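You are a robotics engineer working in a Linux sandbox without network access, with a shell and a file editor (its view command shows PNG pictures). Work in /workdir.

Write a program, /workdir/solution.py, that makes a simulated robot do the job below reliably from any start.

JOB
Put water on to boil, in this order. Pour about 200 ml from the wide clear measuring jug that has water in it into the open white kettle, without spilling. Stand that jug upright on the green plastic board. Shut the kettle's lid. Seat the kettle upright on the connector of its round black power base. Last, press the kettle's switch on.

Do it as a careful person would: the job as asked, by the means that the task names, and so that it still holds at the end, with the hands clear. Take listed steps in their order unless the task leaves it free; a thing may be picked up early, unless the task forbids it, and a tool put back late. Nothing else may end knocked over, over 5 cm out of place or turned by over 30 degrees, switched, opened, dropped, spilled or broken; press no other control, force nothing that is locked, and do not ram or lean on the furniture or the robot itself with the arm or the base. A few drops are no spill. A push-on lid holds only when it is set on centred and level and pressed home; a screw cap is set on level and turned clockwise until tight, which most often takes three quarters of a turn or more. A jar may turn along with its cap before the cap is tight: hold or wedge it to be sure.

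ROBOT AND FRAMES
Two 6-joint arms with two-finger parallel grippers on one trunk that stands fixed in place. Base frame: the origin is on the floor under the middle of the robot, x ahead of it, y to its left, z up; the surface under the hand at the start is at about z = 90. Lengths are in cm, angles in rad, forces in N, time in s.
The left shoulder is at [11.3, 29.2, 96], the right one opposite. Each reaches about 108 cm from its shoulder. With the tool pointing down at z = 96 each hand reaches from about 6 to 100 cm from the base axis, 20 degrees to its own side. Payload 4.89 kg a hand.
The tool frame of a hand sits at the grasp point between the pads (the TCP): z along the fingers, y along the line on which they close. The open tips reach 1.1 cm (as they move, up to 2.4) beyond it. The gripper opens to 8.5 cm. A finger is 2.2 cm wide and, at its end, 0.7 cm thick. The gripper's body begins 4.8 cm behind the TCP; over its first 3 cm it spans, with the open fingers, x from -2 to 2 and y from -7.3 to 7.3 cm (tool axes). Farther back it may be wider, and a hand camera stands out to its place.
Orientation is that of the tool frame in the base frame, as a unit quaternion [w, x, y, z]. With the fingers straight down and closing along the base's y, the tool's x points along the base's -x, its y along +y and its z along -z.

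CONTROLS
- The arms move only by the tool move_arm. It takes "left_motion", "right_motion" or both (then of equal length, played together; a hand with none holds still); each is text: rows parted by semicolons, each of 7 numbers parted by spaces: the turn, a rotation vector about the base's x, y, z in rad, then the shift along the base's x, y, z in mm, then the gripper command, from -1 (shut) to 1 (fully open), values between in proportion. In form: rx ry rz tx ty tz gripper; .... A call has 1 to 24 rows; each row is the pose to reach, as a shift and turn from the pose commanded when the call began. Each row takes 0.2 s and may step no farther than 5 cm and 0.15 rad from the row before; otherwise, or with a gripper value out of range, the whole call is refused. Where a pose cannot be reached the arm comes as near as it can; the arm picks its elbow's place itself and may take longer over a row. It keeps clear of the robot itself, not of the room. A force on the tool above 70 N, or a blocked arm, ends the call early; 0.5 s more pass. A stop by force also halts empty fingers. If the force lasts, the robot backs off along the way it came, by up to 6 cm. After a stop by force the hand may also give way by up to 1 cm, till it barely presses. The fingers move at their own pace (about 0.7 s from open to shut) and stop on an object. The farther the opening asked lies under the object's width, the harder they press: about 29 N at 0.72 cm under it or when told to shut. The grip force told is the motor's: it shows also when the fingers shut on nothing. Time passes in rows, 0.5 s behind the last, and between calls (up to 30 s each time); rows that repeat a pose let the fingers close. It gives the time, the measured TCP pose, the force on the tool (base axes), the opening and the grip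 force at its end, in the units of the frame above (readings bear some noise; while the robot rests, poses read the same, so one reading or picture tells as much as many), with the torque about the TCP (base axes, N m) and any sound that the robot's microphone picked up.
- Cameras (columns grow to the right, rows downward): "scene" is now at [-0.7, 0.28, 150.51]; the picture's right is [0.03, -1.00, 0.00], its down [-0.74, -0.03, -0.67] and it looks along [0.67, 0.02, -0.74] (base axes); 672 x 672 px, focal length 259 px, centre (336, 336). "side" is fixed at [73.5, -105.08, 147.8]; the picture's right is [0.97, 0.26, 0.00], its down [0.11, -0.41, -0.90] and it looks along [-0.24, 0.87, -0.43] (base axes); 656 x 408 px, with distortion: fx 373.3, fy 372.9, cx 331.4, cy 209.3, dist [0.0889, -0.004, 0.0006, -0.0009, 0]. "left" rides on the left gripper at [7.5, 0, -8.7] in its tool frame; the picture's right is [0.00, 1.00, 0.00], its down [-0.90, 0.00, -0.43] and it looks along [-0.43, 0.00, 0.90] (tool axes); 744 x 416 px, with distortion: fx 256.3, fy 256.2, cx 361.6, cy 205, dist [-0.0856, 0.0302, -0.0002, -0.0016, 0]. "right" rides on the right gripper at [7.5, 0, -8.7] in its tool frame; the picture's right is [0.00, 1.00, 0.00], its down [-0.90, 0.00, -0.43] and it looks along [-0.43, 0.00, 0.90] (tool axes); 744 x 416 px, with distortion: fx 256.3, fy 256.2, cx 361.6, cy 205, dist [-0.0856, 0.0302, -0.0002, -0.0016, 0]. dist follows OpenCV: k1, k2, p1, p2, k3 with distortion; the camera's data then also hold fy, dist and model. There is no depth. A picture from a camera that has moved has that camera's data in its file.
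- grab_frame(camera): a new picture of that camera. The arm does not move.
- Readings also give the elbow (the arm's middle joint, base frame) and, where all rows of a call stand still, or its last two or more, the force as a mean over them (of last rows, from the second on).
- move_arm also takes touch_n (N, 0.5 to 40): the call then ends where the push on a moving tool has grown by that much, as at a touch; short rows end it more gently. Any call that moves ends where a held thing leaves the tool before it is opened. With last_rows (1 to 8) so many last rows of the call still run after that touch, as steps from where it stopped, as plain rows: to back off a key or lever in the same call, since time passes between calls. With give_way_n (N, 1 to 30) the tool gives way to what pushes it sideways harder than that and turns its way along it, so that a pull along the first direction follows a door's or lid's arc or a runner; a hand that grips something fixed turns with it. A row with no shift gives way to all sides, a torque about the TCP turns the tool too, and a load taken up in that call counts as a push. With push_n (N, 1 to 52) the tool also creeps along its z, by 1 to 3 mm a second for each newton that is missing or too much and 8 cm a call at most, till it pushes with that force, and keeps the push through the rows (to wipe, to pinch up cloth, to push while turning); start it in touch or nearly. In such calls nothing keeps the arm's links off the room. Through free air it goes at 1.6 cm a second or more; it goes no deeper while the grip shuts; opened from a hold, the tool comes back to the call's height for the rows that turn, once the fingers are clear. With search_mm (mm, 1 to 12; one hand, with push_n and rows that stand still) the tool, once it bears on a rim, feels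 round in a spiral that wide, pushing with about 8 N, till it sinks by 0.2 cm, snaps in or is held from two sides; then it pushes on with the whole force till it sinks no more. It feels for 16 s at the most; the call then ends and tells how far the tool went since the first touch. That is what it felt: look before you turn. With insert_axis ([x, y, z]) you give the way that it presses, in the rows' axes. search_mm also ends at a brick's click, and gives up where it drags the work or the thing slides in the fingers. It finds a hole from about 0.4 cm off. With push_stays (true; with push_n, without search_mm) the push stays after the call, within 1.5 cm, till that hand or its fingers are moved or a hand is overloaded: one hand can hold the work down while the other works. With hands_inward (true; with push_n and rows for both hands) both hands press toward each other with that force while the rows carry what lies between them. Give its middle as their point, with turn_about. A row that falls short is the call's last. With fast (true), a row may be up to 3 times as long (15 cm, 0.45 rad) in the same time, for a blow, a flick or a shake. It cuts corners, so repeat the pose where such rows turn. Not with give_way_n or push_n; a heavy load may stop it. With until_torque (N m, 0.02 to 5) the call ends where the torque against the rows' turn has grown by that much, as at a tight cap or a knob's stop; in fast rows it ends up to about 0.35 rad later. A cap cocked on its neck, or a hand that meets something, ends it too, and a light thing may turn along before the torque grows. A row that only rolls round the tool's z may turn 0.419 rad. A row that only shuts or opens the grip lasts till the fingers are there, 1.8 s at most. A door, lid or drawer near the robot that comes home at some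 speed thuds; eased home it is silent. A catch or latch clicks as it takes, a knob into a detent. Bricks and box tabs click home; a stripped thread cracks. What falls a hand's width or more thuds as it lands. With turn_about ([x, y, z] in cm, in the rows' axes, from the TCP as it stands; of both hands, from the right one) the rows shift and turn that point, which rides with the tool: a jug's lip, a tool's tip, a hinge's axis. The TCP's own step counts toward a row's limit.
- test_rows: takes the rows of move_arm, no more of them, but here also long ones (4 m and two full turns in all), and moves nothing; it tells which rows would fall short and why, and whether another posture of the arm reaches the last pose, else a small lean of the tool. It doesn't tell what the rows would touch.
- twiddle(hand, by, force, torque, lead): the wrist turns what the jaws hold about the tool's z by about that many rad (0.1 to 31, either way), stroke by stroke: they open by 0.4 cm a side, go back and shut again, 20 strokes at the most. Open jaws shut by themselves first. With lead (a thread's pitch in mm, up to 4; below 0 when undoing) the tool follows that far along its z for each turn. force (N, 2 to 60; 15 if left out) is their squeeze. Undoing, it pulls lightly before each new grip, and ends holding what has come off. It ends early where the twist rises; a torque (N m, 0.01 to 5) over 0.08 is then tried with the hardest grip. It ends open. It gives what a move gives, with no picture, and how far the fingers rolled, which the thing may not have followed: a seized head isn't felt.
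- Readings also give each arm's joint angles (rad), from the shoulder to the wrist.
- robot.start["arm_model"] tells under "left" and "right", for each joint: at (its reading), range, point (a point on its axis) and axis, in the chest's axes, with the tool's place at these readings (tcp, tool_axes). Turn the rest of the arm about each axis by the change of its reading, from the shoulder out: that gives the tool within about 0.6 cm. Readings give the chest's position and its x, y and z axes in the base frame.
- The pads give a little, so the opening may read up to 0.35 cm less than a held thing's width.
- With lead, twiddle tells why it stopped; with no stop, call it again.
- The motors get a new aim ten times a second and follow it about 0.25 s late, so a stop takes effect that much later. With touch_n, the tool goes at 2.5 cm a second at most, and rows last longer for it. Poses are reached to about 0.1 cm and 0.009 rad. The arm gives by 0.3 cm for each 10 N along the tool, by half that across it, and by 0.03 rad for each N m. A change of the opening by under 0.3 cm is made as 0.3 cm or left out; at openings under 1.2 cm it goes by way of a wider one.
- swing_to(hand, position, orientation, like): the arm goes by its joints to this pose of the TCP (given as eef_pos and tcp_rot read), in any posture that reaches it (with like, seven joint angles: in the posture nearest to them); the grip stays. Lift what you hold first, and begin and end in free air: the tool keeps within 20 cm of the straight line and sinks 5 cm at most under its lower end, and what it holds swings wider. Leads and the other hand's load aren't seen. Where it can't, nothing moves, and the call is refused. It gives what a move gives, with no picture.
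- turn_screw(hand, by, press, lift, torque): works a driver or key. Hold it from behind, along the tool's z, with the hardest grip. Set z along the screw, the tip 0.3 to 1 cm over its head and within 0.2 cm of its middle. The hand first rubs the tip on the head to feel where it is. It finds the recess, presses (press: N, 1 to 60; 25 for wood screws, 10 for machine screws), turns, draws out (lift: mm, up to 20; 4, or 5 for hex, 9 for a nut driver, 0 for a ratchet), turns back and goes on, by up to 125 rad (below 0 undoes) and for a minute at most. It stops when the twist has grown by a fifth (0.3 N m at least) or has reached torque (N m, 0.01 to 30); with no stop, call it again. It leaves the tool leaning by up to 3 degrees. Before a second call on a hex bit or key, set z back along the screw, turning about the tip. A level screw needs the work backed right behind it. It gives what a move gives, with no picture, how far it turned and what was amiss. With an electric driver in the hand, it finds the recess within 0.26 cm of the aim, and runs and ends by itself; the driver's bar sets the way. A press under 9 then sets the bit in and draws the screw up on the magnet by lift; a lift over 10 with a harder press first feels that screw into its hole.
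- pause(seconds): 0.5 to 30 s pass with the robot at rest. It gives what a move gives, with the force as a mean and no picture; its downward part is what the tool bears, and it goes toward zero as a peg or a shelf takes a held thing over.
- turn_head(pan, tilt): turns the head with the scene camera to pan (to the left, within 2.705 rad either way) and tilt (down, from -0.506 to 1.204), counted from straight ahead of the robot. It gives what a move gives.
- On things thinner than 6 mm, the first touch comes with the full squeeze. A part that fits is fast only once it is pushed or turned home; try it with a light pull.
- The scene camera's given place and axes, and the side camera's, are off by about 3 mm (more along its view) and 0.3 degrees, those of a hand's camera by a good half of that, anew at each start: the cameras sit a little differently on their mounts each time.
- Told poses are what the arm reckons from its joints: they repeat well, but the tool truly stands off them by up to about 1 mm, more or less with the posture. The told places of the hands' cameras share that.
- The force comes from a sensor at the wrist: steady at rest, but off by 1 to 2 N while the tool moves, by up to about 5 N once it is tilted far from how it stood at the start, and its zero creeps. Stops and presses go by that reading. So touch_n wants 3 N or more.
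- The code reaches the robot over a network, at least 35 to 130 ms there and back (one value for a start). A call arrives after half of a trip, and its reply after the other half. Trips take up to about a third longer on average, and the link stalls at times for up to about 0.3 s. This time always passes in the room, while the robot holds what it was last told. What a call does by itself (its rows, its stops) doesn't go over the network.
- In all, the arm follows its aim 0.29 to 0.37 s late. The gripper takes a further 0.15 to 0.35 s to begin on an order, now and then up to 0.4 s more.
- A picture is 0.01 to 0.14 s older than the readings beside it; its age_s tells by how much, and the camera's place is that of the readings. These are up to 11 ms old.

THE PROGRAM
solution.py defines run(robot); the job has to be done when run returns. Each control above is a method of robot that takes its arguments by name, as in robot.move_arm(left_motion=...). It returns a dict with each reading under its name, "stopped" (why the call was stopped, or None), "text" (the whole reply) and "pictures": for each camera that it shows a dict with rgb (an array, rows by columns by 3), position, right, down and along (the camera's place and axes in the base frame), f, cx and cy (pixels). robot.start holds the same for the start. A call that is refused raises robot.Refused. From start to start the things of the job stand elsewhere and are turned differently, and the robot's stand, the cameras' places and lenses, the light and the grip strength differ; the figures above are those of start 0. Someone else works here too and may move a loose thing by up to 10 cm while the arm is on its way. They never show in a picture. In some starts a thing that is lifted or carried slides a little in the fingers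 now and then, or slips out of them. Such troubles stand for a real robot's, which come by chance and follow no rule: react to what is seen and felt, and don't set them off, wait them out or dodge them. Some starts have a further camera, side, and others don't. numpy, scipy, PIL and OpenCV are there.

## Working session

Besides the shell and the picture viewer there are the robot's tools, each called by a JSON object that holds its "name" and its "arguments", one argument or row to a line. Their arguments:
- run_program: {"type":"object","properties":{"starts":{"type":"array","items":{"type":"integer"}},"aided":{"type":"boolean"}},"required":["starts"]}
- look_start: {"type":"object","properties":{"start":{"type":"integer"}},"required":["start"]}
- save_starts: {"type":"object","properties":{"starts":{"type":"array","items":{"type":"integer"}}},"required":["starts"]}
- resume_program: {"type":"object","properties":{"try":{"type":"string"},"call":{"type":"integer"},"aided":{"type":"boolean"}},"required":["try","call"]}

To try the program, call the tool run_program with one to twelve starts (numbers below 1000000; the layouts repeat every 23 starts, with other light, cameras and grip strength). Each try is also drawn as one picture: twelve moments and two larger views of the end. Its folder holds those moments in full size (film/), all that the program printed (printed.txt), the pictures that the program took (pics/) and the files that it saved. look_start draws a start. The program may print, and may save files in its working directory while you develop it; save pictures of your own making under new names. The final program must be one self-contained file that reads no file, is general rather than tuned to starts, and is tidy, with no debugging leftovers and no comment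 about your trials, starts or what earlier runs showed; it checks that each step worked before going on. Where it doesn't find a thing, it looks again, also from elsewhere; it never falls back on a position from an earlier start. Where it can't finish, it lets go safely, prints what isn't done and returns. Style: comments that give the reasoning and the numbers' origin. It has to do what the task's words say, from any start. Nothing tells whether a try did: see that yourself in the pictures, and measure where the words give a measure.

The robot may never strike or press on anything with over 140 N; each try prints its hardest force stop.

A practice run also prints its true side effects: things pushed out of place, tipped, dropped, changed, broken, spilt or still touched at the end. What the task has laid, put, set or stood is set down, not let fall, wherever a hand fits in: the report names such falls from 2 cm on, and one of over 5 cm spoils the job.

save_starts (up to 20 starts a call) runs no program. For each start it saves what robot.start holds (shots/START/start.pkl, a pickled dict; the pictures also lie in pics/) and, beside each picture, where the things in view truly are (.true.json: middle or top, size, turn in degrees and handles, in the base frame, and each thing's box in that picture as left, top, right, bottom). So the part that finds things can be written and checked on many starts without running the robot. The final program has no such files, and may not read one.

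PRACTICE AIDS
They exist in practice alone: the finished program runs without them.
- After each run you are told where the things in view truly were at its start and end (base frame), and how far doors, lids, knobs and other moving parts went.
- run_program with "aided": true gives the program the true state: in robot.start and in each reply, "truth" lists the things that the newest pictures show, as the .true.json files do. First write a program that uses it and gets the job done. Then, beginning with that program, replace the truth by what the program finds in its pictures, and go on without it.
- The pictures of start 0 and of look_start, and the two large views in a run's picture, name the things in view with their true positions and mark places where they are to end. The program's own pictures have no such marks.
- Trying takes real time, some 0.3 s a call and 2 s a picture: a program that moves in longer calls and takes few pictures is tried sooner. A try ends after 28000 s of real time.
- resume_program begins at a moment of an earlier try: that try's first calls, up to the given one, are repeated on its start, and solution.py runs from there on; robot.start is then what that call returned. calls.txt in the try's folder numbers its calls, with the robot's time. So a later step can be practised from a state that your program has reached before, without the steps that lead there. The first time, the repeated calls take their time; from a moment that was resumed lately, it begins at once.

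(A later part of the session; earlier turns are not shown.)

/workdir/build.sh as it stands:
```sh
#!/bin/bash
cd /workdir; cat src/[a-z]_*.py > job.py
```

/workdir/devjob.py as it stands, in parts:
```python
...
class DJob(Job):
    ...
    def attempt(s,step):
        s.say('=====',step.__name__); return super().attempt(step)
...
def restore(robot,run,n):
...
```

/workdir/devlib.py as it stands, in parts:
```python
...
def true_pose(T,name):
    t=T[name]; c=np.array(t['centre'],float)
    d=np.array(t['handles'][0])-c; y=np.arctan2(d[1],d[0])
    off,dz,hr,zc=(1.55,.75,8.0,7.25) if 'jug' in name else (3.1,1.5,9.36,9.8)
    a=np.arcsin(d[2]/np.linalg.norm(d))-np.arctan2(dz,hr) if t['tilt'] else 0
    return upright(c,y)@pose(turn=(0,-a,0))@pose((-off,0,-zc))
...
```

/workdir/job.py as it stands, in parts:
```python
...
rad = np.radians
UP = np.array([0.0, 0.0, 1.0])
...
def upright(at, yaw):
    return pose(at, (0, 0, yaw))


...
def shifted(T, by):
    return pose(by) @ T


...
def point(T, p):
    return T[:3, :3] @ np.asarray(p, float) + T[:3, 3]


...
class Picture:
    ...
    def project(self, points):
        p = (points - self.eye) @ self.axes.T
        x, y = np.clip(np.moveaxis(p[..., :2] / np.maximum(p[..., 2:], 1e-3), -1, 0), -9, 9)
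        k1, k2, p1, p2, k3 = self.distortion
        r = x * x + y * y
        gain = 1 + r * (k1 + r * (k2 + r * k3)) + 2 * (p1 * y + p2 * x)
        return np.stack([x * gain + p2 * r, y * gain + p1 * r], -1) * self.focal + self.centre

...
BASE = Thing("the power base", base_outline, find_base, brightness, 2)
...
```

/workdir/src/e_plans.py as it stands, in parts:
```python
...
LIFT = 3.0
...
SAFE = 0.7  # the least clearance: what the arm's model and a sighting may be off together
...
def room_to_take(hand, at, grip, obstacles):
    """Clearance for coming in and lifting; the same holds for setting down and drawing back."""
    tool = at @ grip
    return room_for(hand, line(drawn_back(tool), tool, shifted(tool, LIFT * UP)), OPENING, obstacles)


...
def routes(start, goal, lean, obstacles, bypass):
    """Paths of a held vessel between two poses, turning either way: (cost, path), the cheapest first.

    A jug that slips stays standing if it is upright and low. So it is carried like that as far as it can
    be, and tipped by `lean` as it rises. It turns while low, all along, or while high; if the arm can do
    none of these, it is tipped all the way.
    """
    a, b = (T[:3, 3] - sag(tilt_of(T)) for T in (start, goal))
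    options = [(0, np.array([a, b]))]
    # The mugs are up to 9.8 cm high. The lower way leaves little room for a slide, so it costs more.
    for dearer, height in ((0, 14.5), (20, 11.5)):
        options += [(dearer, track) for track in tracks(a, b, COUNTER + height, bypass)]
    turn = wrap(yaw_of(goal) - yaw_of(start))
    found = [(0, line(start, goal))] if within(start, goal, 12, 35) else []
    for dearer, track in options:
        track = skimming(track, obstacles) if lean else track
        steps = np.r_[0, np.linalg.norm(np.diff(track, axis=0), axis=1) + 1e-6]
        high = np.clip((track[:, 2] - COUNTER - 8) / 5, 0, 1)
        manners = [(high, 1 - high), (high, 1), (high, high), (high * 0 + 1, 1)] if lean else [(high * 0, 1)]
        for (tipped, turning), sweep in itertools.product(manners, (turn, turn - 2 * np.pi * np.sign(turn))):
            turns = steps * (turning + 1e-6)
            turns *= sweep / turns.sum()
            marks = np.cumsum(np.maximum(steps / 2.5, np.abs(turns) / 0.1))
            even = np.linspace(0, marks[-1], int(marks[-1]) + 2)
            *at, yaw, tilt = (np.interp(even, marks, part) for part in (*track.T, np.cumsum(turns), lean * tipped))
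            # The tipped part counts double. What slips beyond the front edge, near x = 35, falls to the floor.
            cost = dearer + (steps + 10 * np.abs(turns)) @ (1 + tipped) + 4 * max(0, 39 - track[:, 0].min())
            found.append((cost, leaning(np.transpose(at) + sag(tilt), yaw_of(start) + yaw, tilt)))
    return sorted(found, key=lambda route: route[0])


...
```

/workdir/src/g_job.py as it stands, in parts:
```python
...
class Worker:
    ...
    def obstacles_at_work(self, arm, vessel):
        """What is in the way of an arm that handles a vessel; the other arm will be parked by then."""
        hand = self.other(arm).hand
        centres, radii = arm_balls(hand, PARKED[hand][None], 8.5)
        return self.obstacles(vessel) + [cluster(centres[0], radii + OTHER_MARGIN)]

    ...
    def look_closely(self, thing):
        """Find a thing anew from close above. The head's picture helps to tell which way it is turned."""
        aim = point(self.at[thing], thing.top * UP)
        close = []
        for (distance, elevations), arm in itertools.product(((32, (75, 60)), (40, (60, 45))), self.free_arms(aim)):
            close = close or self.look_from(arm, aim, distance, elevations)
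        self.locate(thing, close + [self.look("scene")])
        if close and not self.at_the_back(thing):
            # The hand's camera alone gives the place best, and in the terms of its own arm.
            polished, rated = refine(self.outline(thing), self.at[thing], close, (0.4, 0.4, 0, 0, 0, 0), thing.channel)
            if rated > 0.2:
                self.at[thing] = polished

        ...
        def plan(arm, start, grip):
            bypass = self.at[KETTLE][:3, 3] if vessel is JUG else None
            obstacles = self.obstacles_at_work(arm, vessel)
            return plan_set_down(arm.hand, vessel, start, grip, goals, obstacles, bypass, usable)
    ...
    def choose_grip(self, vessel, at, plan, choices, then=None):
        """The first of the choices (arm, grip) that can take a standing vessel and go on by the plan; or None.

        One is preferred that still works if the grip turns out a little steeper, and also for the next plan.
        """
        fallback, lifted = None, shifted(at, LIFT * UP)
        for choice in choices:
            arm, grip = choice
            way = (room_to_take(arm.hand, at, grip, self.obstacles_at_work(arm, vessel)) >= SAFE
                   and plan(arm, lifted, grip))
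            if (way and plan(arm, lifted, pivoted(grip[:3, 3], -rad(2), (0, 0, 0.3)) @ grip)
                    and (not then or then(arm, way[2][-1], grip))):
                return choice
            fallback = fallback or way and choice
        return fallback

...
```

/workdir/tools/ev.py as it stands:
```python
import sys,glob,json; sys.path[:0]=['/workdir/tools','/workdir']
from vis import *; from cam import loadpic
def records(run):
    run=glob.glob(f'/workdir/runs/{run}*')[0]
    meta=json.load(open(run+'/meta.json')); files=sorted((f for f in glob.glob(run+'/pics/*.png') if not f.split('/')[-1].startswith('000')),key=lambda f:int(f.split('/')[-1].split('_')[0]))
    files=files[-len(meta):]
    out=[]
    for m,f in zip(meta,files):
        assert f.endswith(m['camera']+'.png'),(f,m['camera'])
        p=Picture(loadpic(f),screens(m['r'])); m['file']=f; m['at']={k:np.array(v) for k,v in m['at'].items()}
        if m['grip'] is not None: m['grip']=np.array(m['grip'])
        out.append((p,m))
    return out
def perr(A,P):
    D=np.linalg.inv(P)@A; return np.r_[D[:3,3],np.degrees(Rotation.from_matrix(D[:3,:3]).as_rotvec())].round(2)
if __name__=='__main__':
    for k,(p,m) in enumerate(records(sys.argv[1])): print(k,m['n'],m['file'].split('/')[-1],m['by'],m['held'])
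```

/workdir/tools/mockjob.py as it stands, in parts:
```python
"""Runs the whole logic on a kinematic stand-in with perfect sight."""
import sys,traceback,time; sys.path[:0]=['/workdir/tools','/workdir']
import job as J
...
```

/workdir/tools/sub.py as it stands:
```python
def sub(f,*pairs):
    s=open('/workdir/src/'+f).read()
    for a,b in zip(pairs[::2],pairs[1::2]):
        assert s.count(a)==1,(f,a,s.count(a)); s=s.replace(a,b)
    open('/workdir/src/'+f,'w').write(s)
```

View /workdir/viz/m1.png

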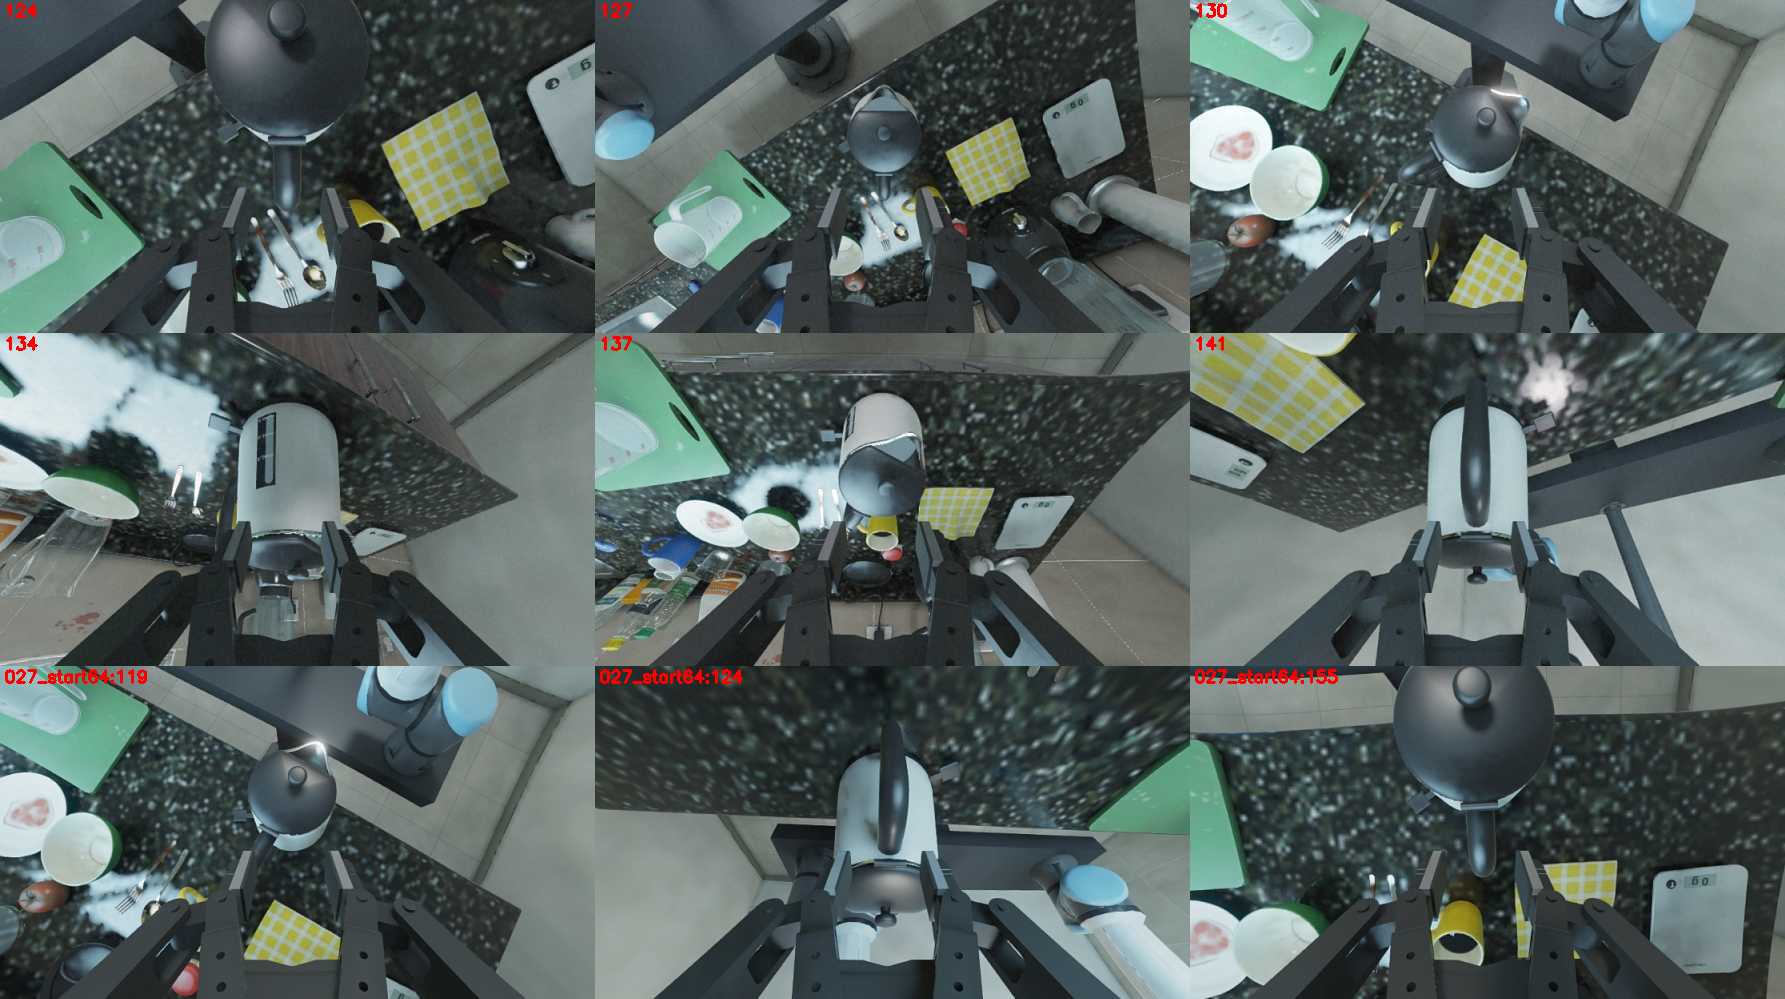

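```bash
cd /workdir; cat > tools/viewstat.py <<'E'
from ev import *
R=[]
for run in sorted(glob.glob('/workdir/runs/02[67]*')):
    rec=records(run.split('/')[-1])
    for k,(p,m) in enumerate(rec):
        if m['by'][-2:]==['look_closely','look_from'] and k+2<len(rec):
            step=[b for b in m['by'] if b in('pour','stand_jug_on_board','shut_lid','seat_kettle')]
            nxt=rec[k+2][1]
            for name,key in (('kettle','the kettle'),('measuring jug','the jug')):
                P=true_pose(m['T'],name); e=point(np.linalg.inv(P),p.eye); c=p.project(point(P,(0,0,12))[None])[0]
                if np.linalg.norm(c-(361,170))<50 and np.linalg.norm(e)<60:
                    E=perr(nxt['at'][key],P); R.append((name[:6],int(m['lid']>0) if name=='kettle' else 0,round(np.degrees(np.arctan2(e[2]-15,np.hypot(*e[:2])))),abs(round(np.degrees(np.arctan2(e[1],e[0])))),round(np.hypot(*E[:2]),2),E[5],run[-2:]))
for r in sorted(R): print(*r,end=' | ')
E
cd tools; python viewstat.py
```

```text
kettle 0 59 137 0.39 -0.1 62 | kettle 0 59 154 0.36 2.92 70 | kettle 0 60 6 0.23 -0.41 74 | kettle 0 60 19 0.54 0.0 67 | kettle 0 60 28 0.49 -3.95 64 | kettle 0 60 28 0.49 3.48 64 | kettle 0 60 28 0.5 3.04 64 | kettle 0 60 28 0.5 3.19 64 | kettle 0 60 28 0.51 3.0 64 | kettle 0 60 33 0.28 -0.51 74 | kettle 0 60 37 0.26 -0.75 82 | kettle 0 60 57 0.19 -0.94 21 | kettle 0 60 93 0.21 0.49 63 | kettle 0 60 97 0.11 -0.14 48 | kettle 0 60 98 0.14 -0.96 71 | kettle 0 60 140 0.24 0.69 66 | kettle 0 60 151 0.21 -0.3 60 | kettle 0 60 152 0.39 1.58 52 | kettle 0 60 159 0.25 -2.64 68 | kettle 0 60 159 0.33 -1.1 50 | kettle 0 61 24 0.47 0.45 60 | kettle 0 61 53 0.16 -0.11 61 | kettle 0 61 104 0.14 0.68 57 | kettle 0 75 27 0.11 2.7 64 | kettle 0 75 36 0.11 1.52 49 | kettle 0 75 56 0.07 -3.38 64 | kettle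 0 75 60 0.22 -123.52 60 | kettle 0 75 66 0.3 1.38 47 | kettle 0 75 67 0.2 -0.01 51 | kettle 0 75 114 0.13 -1.2 55 | kettle 0 75 166 0.36 -0.17 56 | kettle 0 76 53 0.38 -1.13 46 | kettle 0 76 130 0.21 -2.6 59 | kettle 1 60 61 0.26 0.65 64 | kettle 1 60 76 0.33 0.93 57 | kettle 1 60 94 0.21 0.64 63 | kettle 1 60 97 0.11 -0.09 48 | kettle 1 60 98 0.06 -0.88 49 | kettle 1 60 98 0.18 -0.76 71 | kettle 1 60 102 0.23 -1.92 67 | kettle 1 60 104 0.22 0.69 56 | kettle 1 60 111 0.2 0.04 66 | kettle 1 60 124 0.45 2.16 70 | kettle 1 60 136 0.48 -0.47 62 | kettle 1 61 86 0.23 -0.28 21 | kettle 1 61 121 0.24 0.81 52 | kettle 1 73 86 0.08 -0.6 55 | kettle 1 74 111 0.26 -1.46 59 | kettle 1 74 147 0.48 0.02 60 | kettle 1 75 3 0.09 2.32 64 | kettle 1 75 94 0.34 -0.24 47 | kettle 1 75 101 0.31 -0.41 46 | kettle 1 75 109 0.38 -1.62 82 | kettle 1 75 109 0.4 1.72 50 | kettle 1 75 112 0.31 -0.85 68 | kettle 1 75 113 0.18 0.58 51 | kettle 1 75 116 0.13 -0.11 74 | kettle 1 76 175 0.42 -2.98 61 | measur 0 57 16 0.22 -0.12 67 | measur 0 57 43 0.16 -0.1 68 | measur 0 57 73 0.27 -0.77 55 | measur 0 57 75 0.24 -0.34 64 | measur 0 57 89 0.27 0.28 59 | measur 0 57 96 0.18 0.13 50 | measur 0 57 98 0.18 -0.04 57 | measur 0 57 107 0.25 1.01 56 | measur 0 57 108 0.16 0.38 52 | measur 0 57 152 0.31 -0.41 60 | measur 0 57 157 0.21 0.35 49 | measur 0 57 175 0.13 -0.13 62 | measur 0 58 17 0.17 -0.38 21 | measur 0 58 90 0.16 0.25 82 | measur 0 58 98 0.34 1.28 51 | measur 0 58 99 0.05 0.63 74 | measur 0 58 139 0.4 -0.05 61 | measur 0 73 2 0.25 -0.42 61 | measur 0 73 2 0.34 -0.24 67 | measur 0 73 5 0.05 -0.51 71 | measur 0 73 27 0.29 -0.28 74 | measur 0 73 31 0.35 -0.2 56 | measur 0 73 61 0.32 0.46 66 | measur 0 73 92 0.08 0.24 70 | measur 0 73 92 0.34 0.82 47 | measur 0 73 114 0.23 0.05 63 | measur 0 74 8 0.21 0.45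 51 | measur 0 74 18 0.18 0.79 21 | measur 0 74 26 0.11 -0.06 74 | measur 0 74 40 0.09 -1.01 21 | measur 0 74 60 0.1 0.49 62 | measur 0 74 143 0.25 -0.13 46 | measur 0 74 149 0.17 -0.46 71 | measur 0 74 149 0.48 -0.53 61 | measur 0 74 152 0.13 -0.6 48 | measur 0 75 149 0.34 -0.07 61 | 
```

```bash
cd /workdir; python - <<'E'
import sys; sys.path[:0]=['/workdir/tools']
from sub import sub
sub('g_job.py','''        """Find a thing anew from close above. The head's picture helps to tell which way it is turned."""
''','''        """Find a thing anew from close by, and not too steeply: from right above, the shut kettle is black
        on dark stone. The head's picture helps to tell which way a thing is turned."""
''','((32, (75, 60)), (40, (60, 45)))','((32, (55,)), (40, (65, 45)))',
'''        One is preferred that still works if the grip turns out a little steeper, and also for the next plan.
        """
        fallback, lifted = None, shifted(at, LIFT * UP)
        for choice in choices:
            arm, grip = choice
            way = (room_to_take(arm.hand, at, grip, self.obstacles_at_work(arm, vessel)) >= SAFE
                   and plan(arm, lifted, grip))
''','''        It must do even if a closer look shows the vessel turned by 4 degrees. One is preferred that still
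        works if the grip turns out a little steeper, and also for the next plan.
        """
        fallback, lifted = None, shifted(at, LIFT * UP)
        for choice in choices:
            arm, grip = choice
            rooms = (room_to_take(arm.hand, at @ upright(0, rad(turn)), grip, self.obstacles_at_work(arm, vessel))
                     for turn in (-4, 4))
            way = all(room >= SAFE for room in rooms) and plan(arm, lifted, grip)
''')
sub('e_plans.py','''    A jug that slips stays standing if it is upright and low. So it is carried like that as far as it can
    be, and tipped by `lean` as it rises. It turns while low, all along, or while high; if the arm can do
    none of these, it is tipped all the way.
''','''    A jug that slips stays standing if it is upright and low over the counter. So it is carried like that as
    far as it can be, and tipped by `lean` as it rises. It turns while it is safe, all along, or while high;
    if the arm can do none of these, it is tipped all the way.
''','''        manners = [(high, 1 - high), (high, 1), (high, high), (high * 0 + 1, 1)] if lean else [(high * 0, 1)]
''','''        over_floor = np.clip((39 - track[:, 0]) / 5, 0, 1)  # the counter's front edge is near x = 34
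        safe = (1 - high) * (1 - over_floor)
        manners = [(high, safe), (high, 1), (high, high), (high * 0 + 1, 1)] if lean else [(high * 0, 1)]
''','''            # The tipped part counts double. What slips beyond the front edge, near x = 35, falls to the floor.
            cost = dearer + (steps + 10 * np.abs(turns)) @ (1 + tipped) + 4 * max(0, 39 - track[:, 0].min())
''','''            cost = dearer + (steps + 10 * np.abs(turns)) @ (1 + tipped + 2 * over_floor)
''')
E
./build.sh; cd tools; export OMP_NUM_THREADS=1; (timeout 570 python mockjob.py 0 1 2 3 4 6 9 10 11 13 | cut -c1-500) & (timeout 570 python mockjob.py 14 15 16 17 18 19 20 21 22 28 | cut -c1-500); wait
```

```text
0 [39.  4.] -85 [48. 34.] 110 ('take jug left 65^; to 48,13 y268 n11 z107 x39 hi4 lowtip0; to 44,-37 y135 n27 z107 x44 hi4 lowtip0; poke left 2; take kettle left 63v; to 99,18 y210 n32 z104 x48 hi0 lowtip0; poke left 7', 123, 47, 299.9) 13
1 [42.  2.] -33 [48. 22.] 94 ('take jug left 65^; to 45,1 y263 n16 z107 x42 hi4 lowtip0; to 44,-34 y135 n26 z107 x44 hi4 lowtip0; poke left 1; take kettle left 67v; to 97,12 y190 n30 z104 x48 hi0 lowtip0; poke left 4', 119, 45, 288.1) 10
2 [41.  9.] -150 [45. 41.] -97 ('take jug left 65^; to 39,62 y105 n58 z107 x39 hi45 lowtip0; to 44,-28 y120 n52 z107 x39 hi30 lowtip0; poke left 1; take kettle left 67v; to 94,4 y190 n38 z104 x45 hi0 lowtip0; poke left 4', 143, 62, 341.0) 59
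3 [49. 16.] -66 [46. 51.] 67 ('take jug left 65^; to 54,31 y291 n13 z107 x49 hi4 lowtip0; to 50,-29 y45 n30 z107 x50 hi4 lowtip0; poke left 2; take kettle left 70v; to 99,11 y180 n39 z104 x46 hi0 lowtip0; poke left 3', 123, 48, 298.4) 8
4 [ 51. -12.] 174 [50. 20.] 100 ('take jug left 65^; to 45,-1 y258 n20 z107 x45 hi4 lowtip0; to 54,-41 y150 n23 z107 x45 hi4 lowtip0; poke left 1; take kettle left 67v; to 98,4 y180 n31 z104 x50 hi0 lowtip0; poke left 3', 121, 47, 293.3) 9
6 [42. 13.] -18 [49. 41.] 179 ('take jug left 65^; to 64,26 y315 n15 z107 x42 hi6 lowtip0; to 44,-30 y45 n33 z107 x44 hi9 lowtip0; poke left 2; take kettle left 73v; to 93,11 y180 n34 z104 x49 hi0 lowtip0; poke left 3', 120, 47, 290.4) 11
9 [48.  1.] 164 [44. 34.] -84 ('take jug left 65^; to 57,51 y52 n47 z107 x48 hi37 lowtip0; to 48,-41 y60 n47 z107 x48 hi24 lowtip0; poke left 2; take kettle left 67v; to 98,8 y190 n35 z104 x44 hi0 lowtip0; poke left 4', 138, 59, 324.8) 32
10 [46. -3.] -17 [46. 25.] -134 ('take jug left 75^; to 46,-3 y0 n7 z93 x46 hi0 lowtip0; take jug left 65^; to 68,25 y2 n22 z107 x46 hi17 lowtip0; to 49,-36 y60 n34 z107 x49 hi14 lowtip0; poke left 2; take kettle left 67v; to 98,14 y190 n31 z104 x46 hi0 lowtip0; poke left 10', 142, 56, 330.9) 32
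11 [40. -6.] -38 [43. 14.] 166 ('take jug right 65^; to 64,9 y346 n18 z107 x40 hi12 lowtip0; to 42,-41 y345 n30 z107 x42 hi12 lowtip0; poke left 3; take kettle left 67v; to 92,4 y180 n30 z104 x43 hi0 lowtip0; poke left 9', 124, 49, 293.6) 15
13 [49. -5.] 1 [43. 20.] -99 ('take jug left 75^; to 46,-5 y0 n5 z93 x46 hi0 lowtip0; take jug left 65^; to 59,33 y37 n24 z107 x46 hi16 lowtip0; to 49,-36 y90 n33 z107 x49 hi15 lowtip0; poke left 1; take kettle left 67v; to 98,18 y190 n32 z104 x43 hi0 lowtip0; poke left 21', 142, 56, 329.3) 32
14 [45.  1.] -87 [49. 23.] -5 ('take jug left 65^; to 33,9 y219 n16 z107 x33 hi4 lowtip0; to 50,-34 y150 n28 z107 x33 hi4 lowtip0; poke left 3; take kettle left 73^; to 51,23 y330 n8 z93 x49 hi0 lowtip0; take kettle left 63v; to 103,18 y190 n29 z102 x51 hi0 lowtip0; poke left 21', 140, 54, 327.5) 12
15 [43. -8.] -79 [45. 35.] -84 ('take jug left 75^; to 46,-8 y240 n11 z94 x43 hi0 lowtip0; take jug left 65^; to 58,52 y52 n51 z107 x46 hi20 lowtip0; to 49,-41 y75 n48 z107 x49 hi24 lowtip0; poke left 2; take kettle left 73v; to 92,6 y180 n35 z104 x45 hi0 lowtip0; poke left 7', 160, 67, 374.6) 67
16 [ 46. -14.] 95 [47. 24.] -166 ('take jug right 65^; to 46,-14 y60 n10 z93 x46 hi0 lowtip0; take jug left 65^; to 65,13 y330 n27 z107 x46 hi10 lowtip0; to 46,-43 y75 n33 z107 x46 hi9 lowtip0; poke left 2; take kettle left 67v; to 95,1 y180 n33 z104 x47 hi0 lowtip0; poke left 6', 151, 59, 360.7) 19
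17 [39. -7.] 173 [46. 24.] -122 ('take jug left 65^; to 65,32 y25 n46 z107 x39 hi38 lowtip0; to 44,-36 y60 n36 z107 x44 hi20 lowtip0; poke left 1; take kettle left 70v; to 90,7 y200 n30 z104 x46 hi0 lowtip0; poke left 7', 134, 57, 313.2) 27
18 [46. -8.] -166 [42. 22.] 0 ('take jug left 65^; to 27,8 y224 n17 z107 x27 hi4 lowtip0; to 49,-41 y135 n31 z107 x27 hi4 lowtip0; poke left 2; take kettle left 73^; to 46,22 y30 n9 z93 x42 hi0 lowtip0; take kettle left 67v; to 96,4 y180 n32 z104 x46 hi0 lowtip0; poke left 5', 142, 55, 331.0) 17
19 [41.  0.] 2 [43. 46.] 73 ('take jug left 65^; to 49,26 y286 n19 z107 x41 hi4 lowtip0; to 49,-36 y60 n31 z107 x49 hi4 lowtip0; poke left 2; take kettle left 67v; to 95,6 y180 n39 z104 x43 hi0 lowtip0; poke left 3', 127, 50, 308.0) 13
20 [42. 15.] 121 [47. 39.] 111 ('take jug left 65^; to 47,18 y269 n41 z107 x42 hi7 lowtip0; to 49,-31 y150 n25 z107 x47 hi4 lowtip0; poke left 2; take kettle left 67v; to 98,26 y200 n33 z104 x47 hi0 lowtip0; poke left 32', 131, 51, 320.9) 14
21 [40. -3.] 43 [42. 43.] -18 ('take jug left 65^; to 33,62 y118 n51 z107 x33 hi30 lowtip0; to 44,-34 y75 n62 z107 x33 hi26 lowtip0; poke left 1; take kettle left 70v; to 96,21 y190 n34 z104 x42 hi0 lowtip0; poke left 12', 142, 61, 340.4) 46
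22 [46. -1.] 133 [48. 39.] 128 ('take jug left 65^; to 50,18 y275 n43 z107 x46 hi4 lowtip0; to 49,-36 y135 n29 z107 x49 hi4 lowtip0; poke left 2; take kettle left 67v; to 97,11 y190 n35 z104 x48 hi0 lowtip0; poke left 3', 132, 53, 324.8) 14
28 [ 43. -15.] 171 [44. 25.] -36 ('take jug left 65^; to 36,45 y111 n80 z107 x36 hi35 lowtip0; to 46,-46 y75 n59 z107 x36 hi29 lowtip0; poke left 1; take kettle left 63v; to 99,16 y200 n30 z102 x44 hi0 lowtip0; poke left 21', 151, 67, 361.1) 37
```

```bash
cd /workdir; grep -n "seat_kettle" runs/027_start70/log.txt | head -3; grep -n "seat_kettle" runs/027_start68/log.txt | head -3; cat > exp2.py <<'E'
from devjob import *
import devjob
def go(robot,run,n,off):
    j=restore(robot,run,n); j.lid_angle=0.0; orig=j.look_at_base; first=[1]
    def wrong():
        orig()
        if first: first.pop(); j.at[BASE]=shifted(j.at[BASE],off)
    j.look_at_base=wrong
    try:
        for step in (j.seat_kettle,j.press_switch,j.withdraw): j.attempt(step)
    except Exception: traceback.print_exc(file=sys.stdout)
E
cat > solution.py <<'E'
import sys; sys.path.insert(0,'/workdir')
from exp2 import go
def run(robot): go(robot,'027_start70',N,(-2,-5,0))
E
```

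```text
47:[80] t=202.1 ===== seat_kettle
48:[83] t=208.1   spot power base seat_kettle/locate 1 [97.3 12.  90. ] y-0 t1.2 err [-0.05  0.17] ev 16
54:[90] t=224.7 ===== seat_kettle
55:[93] t=231.5   spot power base seat_kettle/locate 1 [96.9 11.2 89.7] y-0 t0.9 err [ 0.07 -0.18] ev 29
```

```bash
cd /workdir; sed -i 's/,N,/,80,/' solution.py; sed -n 78,82p runs/027_start70/calls.txt; cat solution.py
```

```text
78 200.5 s pause
79 202.1 s move_arm
80 202.2 s grab_frame
81 206.6 s move_arm
82 208.1 s move_arm
import sys; sys.path.insert(0,'/workdir')
from exp2 import go
def run(robot): go(robot,'027_start70',80,(-2,-5,0))
```

{"name": "resume_program", "arguments": {
  "try": "027_start70",
  "call": 80,
  "aided": true
}}

```text
start 70: the program ran to its end; ended at 455 s after 105 calls; force stops 0; side effects: none; picture: runs/029_start70/film.png
truly, at the start (base frame, cm): measuring jug middle [42.9, 1.3, 97.2], turned -33.0 degrees; kettle middle [47.7, 24.7, 99.8], turned 94.0 degrees; plastic board middle [44.3, -34.1, 90.5], turned -91.0 degrees; kettle lid middle [47.5, 26.9, 115.6], turned to 81.8 degrees (shut 0.0, open 82.0); kettle base middle [97.3, 11.8, 91.1], turned -172.0 degrees; kettle switch middle [57.2, 27.8, 92.2], turned to 0.0 degrees (shut 0.0, open 14.0)
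truly, at the end (base frame, cm): measuring jug middle [45.3, -33.3, 98.3], turned 45.0 degrees; kettle middle [94.2, 11.4, 101.4], turned -170.0 degrees; plastic board middle [44.3, -34.1, 90.5], turned -91.0 degrees; kettle lid middle [97.0, 11.8, 111.5], turned to -0.0 degrees (shut 0.0, open 82.0); kettle base middle [97.3, 11.8, 91.1], turned -172.0 degrees; kettle switch middle [90.3, 20.4, 92.9], turned to 14.0 degrees (shut 0.0, open 14.0)
truly, parts that move: kettle lid turns from 0 (shut) to 82 (open) degrees: 81.8 at the start, -0 to 81.8 on the way, -0 at the end; kettle switch turns from 0 (shut) to 14 (open) degrees: 0 at the start, 0 to 14 on the way, 14 at the end; top drawer slides from 0 (shut) to 420 (open) mm: 0 at the start, 0 to 0 on the way, 0 at the end; dial turns from 0 (shut) to 355 (open) degrees: 0 at the start, 0 to 0 on the way, 0 at the end; second drawer slides from 0 (shut) to 420 (open) mm: 0 at the start, 0 to 0 on the way, 0 at the end; blender speed dial turns from 0 (shut) to 120 (open) degrees: 0 at the start, 0 to 0 on the way, 0 at the end; kitchen scale tare button slides from 0 (shut) to 2 (open) mm: -0 at the start, -0 to -0 on the way, -0 at the end; blender drive turns from 0 (shut) to 180 (open) degrees: 0 at the start, 0 to 0 on the way, 0 at the end
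.5] grip [ 7.98 16.04] 66.8 2.31
[139] t=340.2   hold [ 49.4   7.  104.5] y-179 t0.6 err [-0.1  -0.    0.07] [ 0.5  1.  -0. ] grip [ 7.9  16.06] 67.1 2.31
[141] t=343.6   hold [45.8  7.  92.9] y-180 t0.3 err [-0.15 -0.13  0.06] [-0.2  1.2  0. ] grip [ 7.9  16.11] 67.2 2.31
   [143] t=349.9 stopped in row 16 (left hand): the force on the tool changed by as muc [] [37.95, 6.89, 106.02] [1.8, 0.9, -9.2]
[143] t=349.9 let go [46.  7. 90.] y180 t0.6 err [-0.02 -0.1  -0.  ] [-0.   0.6 -0. ] [1.8, 0.9, -9.2]
[146] t=354.8   spot kettle lower/locate 1 [46.1  7.  90. ] y-180 t0.0 err [-0.01 -0.1   0.  ] [0. 0. 0.] ev 16
[149] t=363.2   spot power base seat_kettle/locate 1 [97.4 11.5 89.9] y0 t1.6 err [ 0.06 -0.26] ev 33
[152] t=370.6   spot power base look_at_base/locate 1 [97.4 12.  90. ] y0 t1.1 err [0.07 0.19] ev 26
[155] t=380.3   spot kettle look_closely/locate 2 [45.9  6.8 90. ] y178 t0.0 err [0.16 0.1  0.  ] [ 0.   0.  -1.8] ev 35
[155] t=380.3 take left the kettle 67 cam -1.0
[158] t=387.2   spot kettle take/locate 1 [46.1  7.  90. ] y-180 t0.0 err [-0.   -0.12  0.  ] [0. 0. 0.] ev 16
[164] t=398.7   hold [46.2  7.1 92.8] y-180 t0.2 err [ 0.02 -0.09  0.01] [ 0.2 -0.2  0.2] grip [ 7.95 16.25] 67.3 2.37
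[164] t=398.7 carry to None [97.34 11.97 94.58] -170 route 30 z 104.0
[166] t=402.3   hold [ 49.3   7.7 104.6] y-178 t0.5 err [-0.05 -0.1   0.01] [-0.2  0.5 -0.2] grip [ 7.91 16.23] 67.6 2.37
[168] t=405.9   hold [ 66.4  11.3 104.5] y-175 t0.2 err [-0.01 -0.06  0.09] [ 0.   0.2 -0.1] grip [ 7.94 16.24] 67.5 2.37
[170] t=410.4   hold [ 83.5  12.  104.5] y-172 t0.3 err [-0.13 -0.15  0.11] [-0.1  0.9  0.3] grip [ 7.95 16.23] 67.4 2.37
[172] t=414.1   hold [97.2 11.9 94.6] y-170 t0.3 err [ 0.04 -0.05  0.06] [ 0.1 -0.3  0. ] grip [ 8.   16.21] 67.2 2.37
   [174] t=420.5 stopped in row 16 (left hand): the force on the tool changed by as muc [] [89.46, 10.54, 107.81] [2.4, 0.9, -7.3]
[174] t=420.5 let go [97.4 12.  91.7] y-170 t0.5 err [-0.11 -0.1   0.07] [-0.2  0.4  0.1] [2.4, 0.9, -7.3]
[177] t=426.4   spot kettle lower/locate 1 [97.1 12.  91.7] y-170 t0.8 err [ 0.11 -0.1   0.06] [-0.1 -0.8 -0.2] ev 29
[180] t=433.4   spot kettle press_switch/begin_poke 1 [97.3 12.1 91.7] y-169 t0.5 err [-0.12 -0.19  0.14] [-0.4 -0.3  1.1] ev 17
[180] t=433.4 poke left z [ 0.22 -0.26 -0.94] x [-0.6   0.72 -0.34]
   [182] t=445.1 stopped in row 23 (left hand): the force on the tool changed by as muc ['heard: click'] [89.96, 20.62, 95.63] [0.6, 0.8, 1.7]
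[184] t=450.1 ===== withdraw
```

```bash
cd /workdir; ls runs | tail -4; head -45 runs/029_start70/printed.txt | cut -c1-175 | sed 's/stopped in row.*changed by as muc/touch/'
```

```text
027_start71
027_start74
027_start82
029_start70
[80] t=202.2 ===== seat_kettle
[83] t=207.8   spot power base seat_kettle/locate 1 [97.4 11.9 90. ] y-0 t1.1 err [0.05 0.14] ev 21
[86] t=211.5   spot power base look_at_base/locate 1 [97.4 12.  89.9] y-0 t1.1 err [0.07 0.17] ev 27
[89] t=222.7   spot kettle look_closely/locate 2 [47.8 21.4 90. ] y98 t0.0 err [-0.15  0.13  0.  ] [0.  0.  4.3] ev 33
[89] t=222.7 take left the kettle 67 cam -1.0
[93] t=234.2   spot kettle take/locate 1 [48.2 21.7 90. ] y94 t0.0 err [ 0.05 -0.26  0.  ] [0.  0.  0.3] ev 32
[99] t=246.3   hold [48.4 21.6 92.8] y94 t0.3 err [ 0.09 -0.19  0.04] [-0.2 -0.2  0.4] grip [ 7.93 16.27] 67.2 2.37
[99] t=246.3 carry to None [95.34  6.96 94.53] 180 route 30 z 104.0
[101] t=249.9   hold [ 50.9  19.5 104.4] y113 t0.4 err [ 0.01 -0.14 -0.06] [0.1 0.4 0. ] grip [ 7.92 16.37] 67.5 2.37
[103] t=253.8   hold [ 64.8   8.8 104.6] y135 t1.5 err [-0.12 -0.22  0.05] [-0.4  1.5 -0.1] grip [ 7.65 16.51] 68.7 2.37
[105] t=257.5   hold [ 81.2   7.  104.4] y158 t2.3 err [-0.08  0.01  0.05] [ 0.7  0.3 -0.1] grip [ 8.08 16.28] 66.7 2.37
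[107] t=261.1   hold [95.3  7.  94.5] y-180 t0.1 err [-0.03 -0.08  0.1 ] [-0.1  0.1 -0.1] grip [ 8.02 16.31] 66.9 2.37
   [109] t=267.2 touch [] [87.36, 6.81, 108.58] [1.5, 0.1, -6.8]
[109] t=267.2 let go [95.5  7.  92.3] y-180 t0.4 err [-0.1  -0.15  0.03] [-0.1  0.4  0. ] [1.5, 0.1, -6.8]
[112] t=272.6   spot kettle lower/locate 1 [95.4  7.  92.3] y-180 t0.4 err [ 0.03 -0.12 -0.04] [-0.3 -0.3  0. ] ev 26
[112] t=272.6 ===== press_switch
[115] t=281.2   spot kettle press_switch/begin_poke 1 [95.6  7.  92.4] y180 t0.4 err [-0.22 -0.14  0.08] [-0.4  0.2 -0.2] ev 16
[115] t=281.2 poke left z [ 0.25 -0.43 -0.87] x [-0.43  0.75 -0.5 ]
   [117] t=293.3 None ['heard: click'] [89.52, 17.14, 95.72] [0.3, 1.1, 7.5]
   [118] t=295.7 None ['heard: click'] [89.08, 17.9, 101.08] [1.0, 1.2, -0.2]
Going on from a new look: the switch has sprung back, so the kettle is not on the connector.
[119] t=298.3 ===== seat_kettle
[123] t=305.8   spot kettle look_closely/locate 2 [95.5  6.7 92.4] y178 t5.2 err [-0.25  0.95  0.22] [ 5.   1.2 -1.2] ev 26
[123] t=305.8 take left the kettle 67 cam -1.0
[127] t=316.6   spot kettle take/locate 1 [95.5  7.  92.3] y-180 t5.3 err [-0.23  0.66  0.09] [5.2 1.7 1.2] ev 26
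[133] t=328.9   hold [95.6  7.  95.3] y180 t4.9 err [-0.14  0.7   0.06] [4.9 1.1 1.1] grip [ 7.86 16.11] 67.2 2.31
[133] t=328.9 carry to None [45.9   7.02 93.  ] 180 route 29 z 104.0
[135] t=332.7   hold [ 84.    7.  104.3] y180 t0.1 err [-0.05  0.    0.04] [ 0.1  0.7 -0.1] grip [ 7.91 16.04] 67.0 2.31
[137] t=336.4   hold [ 66.7   7.2 104.5] y180 t0.5 err [-0.14 -0.22  0.1 ] [-0.4  1.   0.5] grip [ 7.98 16.04] 66.8 2.31
[139] t=340.2   hold [ 49.4   7.  104.5] y-179 t0.6 err [-0.1  -0.    0.07] [ 0.5  1.  -0. ] grip [ 7.9  16.06] 67.1 2.31
[141] t=343.6   hold [45.8  7.  92.9] y-180 t0.3 err [-0.15 -0.13  0.06] [-0.2  1.2  0. ] grip [ 7.9  16.11] 67.2 2.31
   [143] t=349.9 touch [] [37.95, 6.89, 106.02] [1.8, 0.9, -9.2]
[143] t=349.9 let go [46.  7. 90.] y180 t0.6 err [-0.02 -0.1  -0.  ] [-0.   0.6 -0. ] [1.8, 0.9, -9.2]
[146] t=354.8   spot kettle lower/locate 1 [46.1  7.  90. ] y-180 t0.0 err [-0.01 -0.1   0.  ] [0. 0. 0.] ev 16
[149] t=363.2   spot power base seat_kettle/locate 1 [97.4 11.5 89.9] y0 t1.6 err [ 0.06 -0.26] ev 33
[152] t=370.6   spot power base look_at_base/locate 1 [97.4 12.  90. ] y0 t1.1 err [0.07 0.19] ev 26
[155] t=380.3   spot kettle look_closely/locate 2 [45.9  6.8 90. ] y178 t0.0 err [0.16 0.1  0.  ] [ 0.   0.  -1.8] ev 35
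[155] t=380.3 take left the kettle 67 cam -1.0
[158] t=387.2   spot kettle take/locate 1 [46.1  7.  90. ] y-180 t0.0 err [-0.   -0.12  0.  ] [0. 0. 0.] ev 16
[164] t=398.7   hold [46.2  7.1 92.8] y-180 t0.2 err [ 0.02 -0.09  0.01] [ 0.2 -0.2  0.2] grip [ 7.95 16.25] 67.3 2.37
[164] t=398.7 carry to None [97.34 11.97 94.58] -170 route 30 z 104.0
[166] t=402.3   hold [ 49.3   7.7 104.6] y-178 t0.5 err [-0.05 -0.1   0.01] [-0.2  0.5 -0.2] grip [ 7.91 16.23] 67.6 2.37
[168] t=405.9   hold [ 66.4  11.3 104.5] y-175 t0.2 err [-0.01 -0.06  0.09] [ 0.   0.2 -0.1] grip [ 7.94 16.24] 67.5 2.37
[170] t=410.4   hold [ 83.5  12.  104.5] y-172 t0.3 err [-0.13 -0.15  0.11] [-0.1  0.9  0.3] grip [ 7.95 16.23] 67.4 2.37
[172] t=414.1   hold [97.2 11.9 94.6] y-170 t0.3 err [ 0.04 -0.05  0.06] [ 0.1 -0.3  0. ] grip [ 8.   16.21] 67.2 2.37
```

```bash
cd /workdir; ./build.sh; cp job.py solution.py; cp job.py solution_030.py; python -c "import solution"; awk 'length>120' solution.py | head; wc -l solution.py
```

```text
1676 solution.py
```

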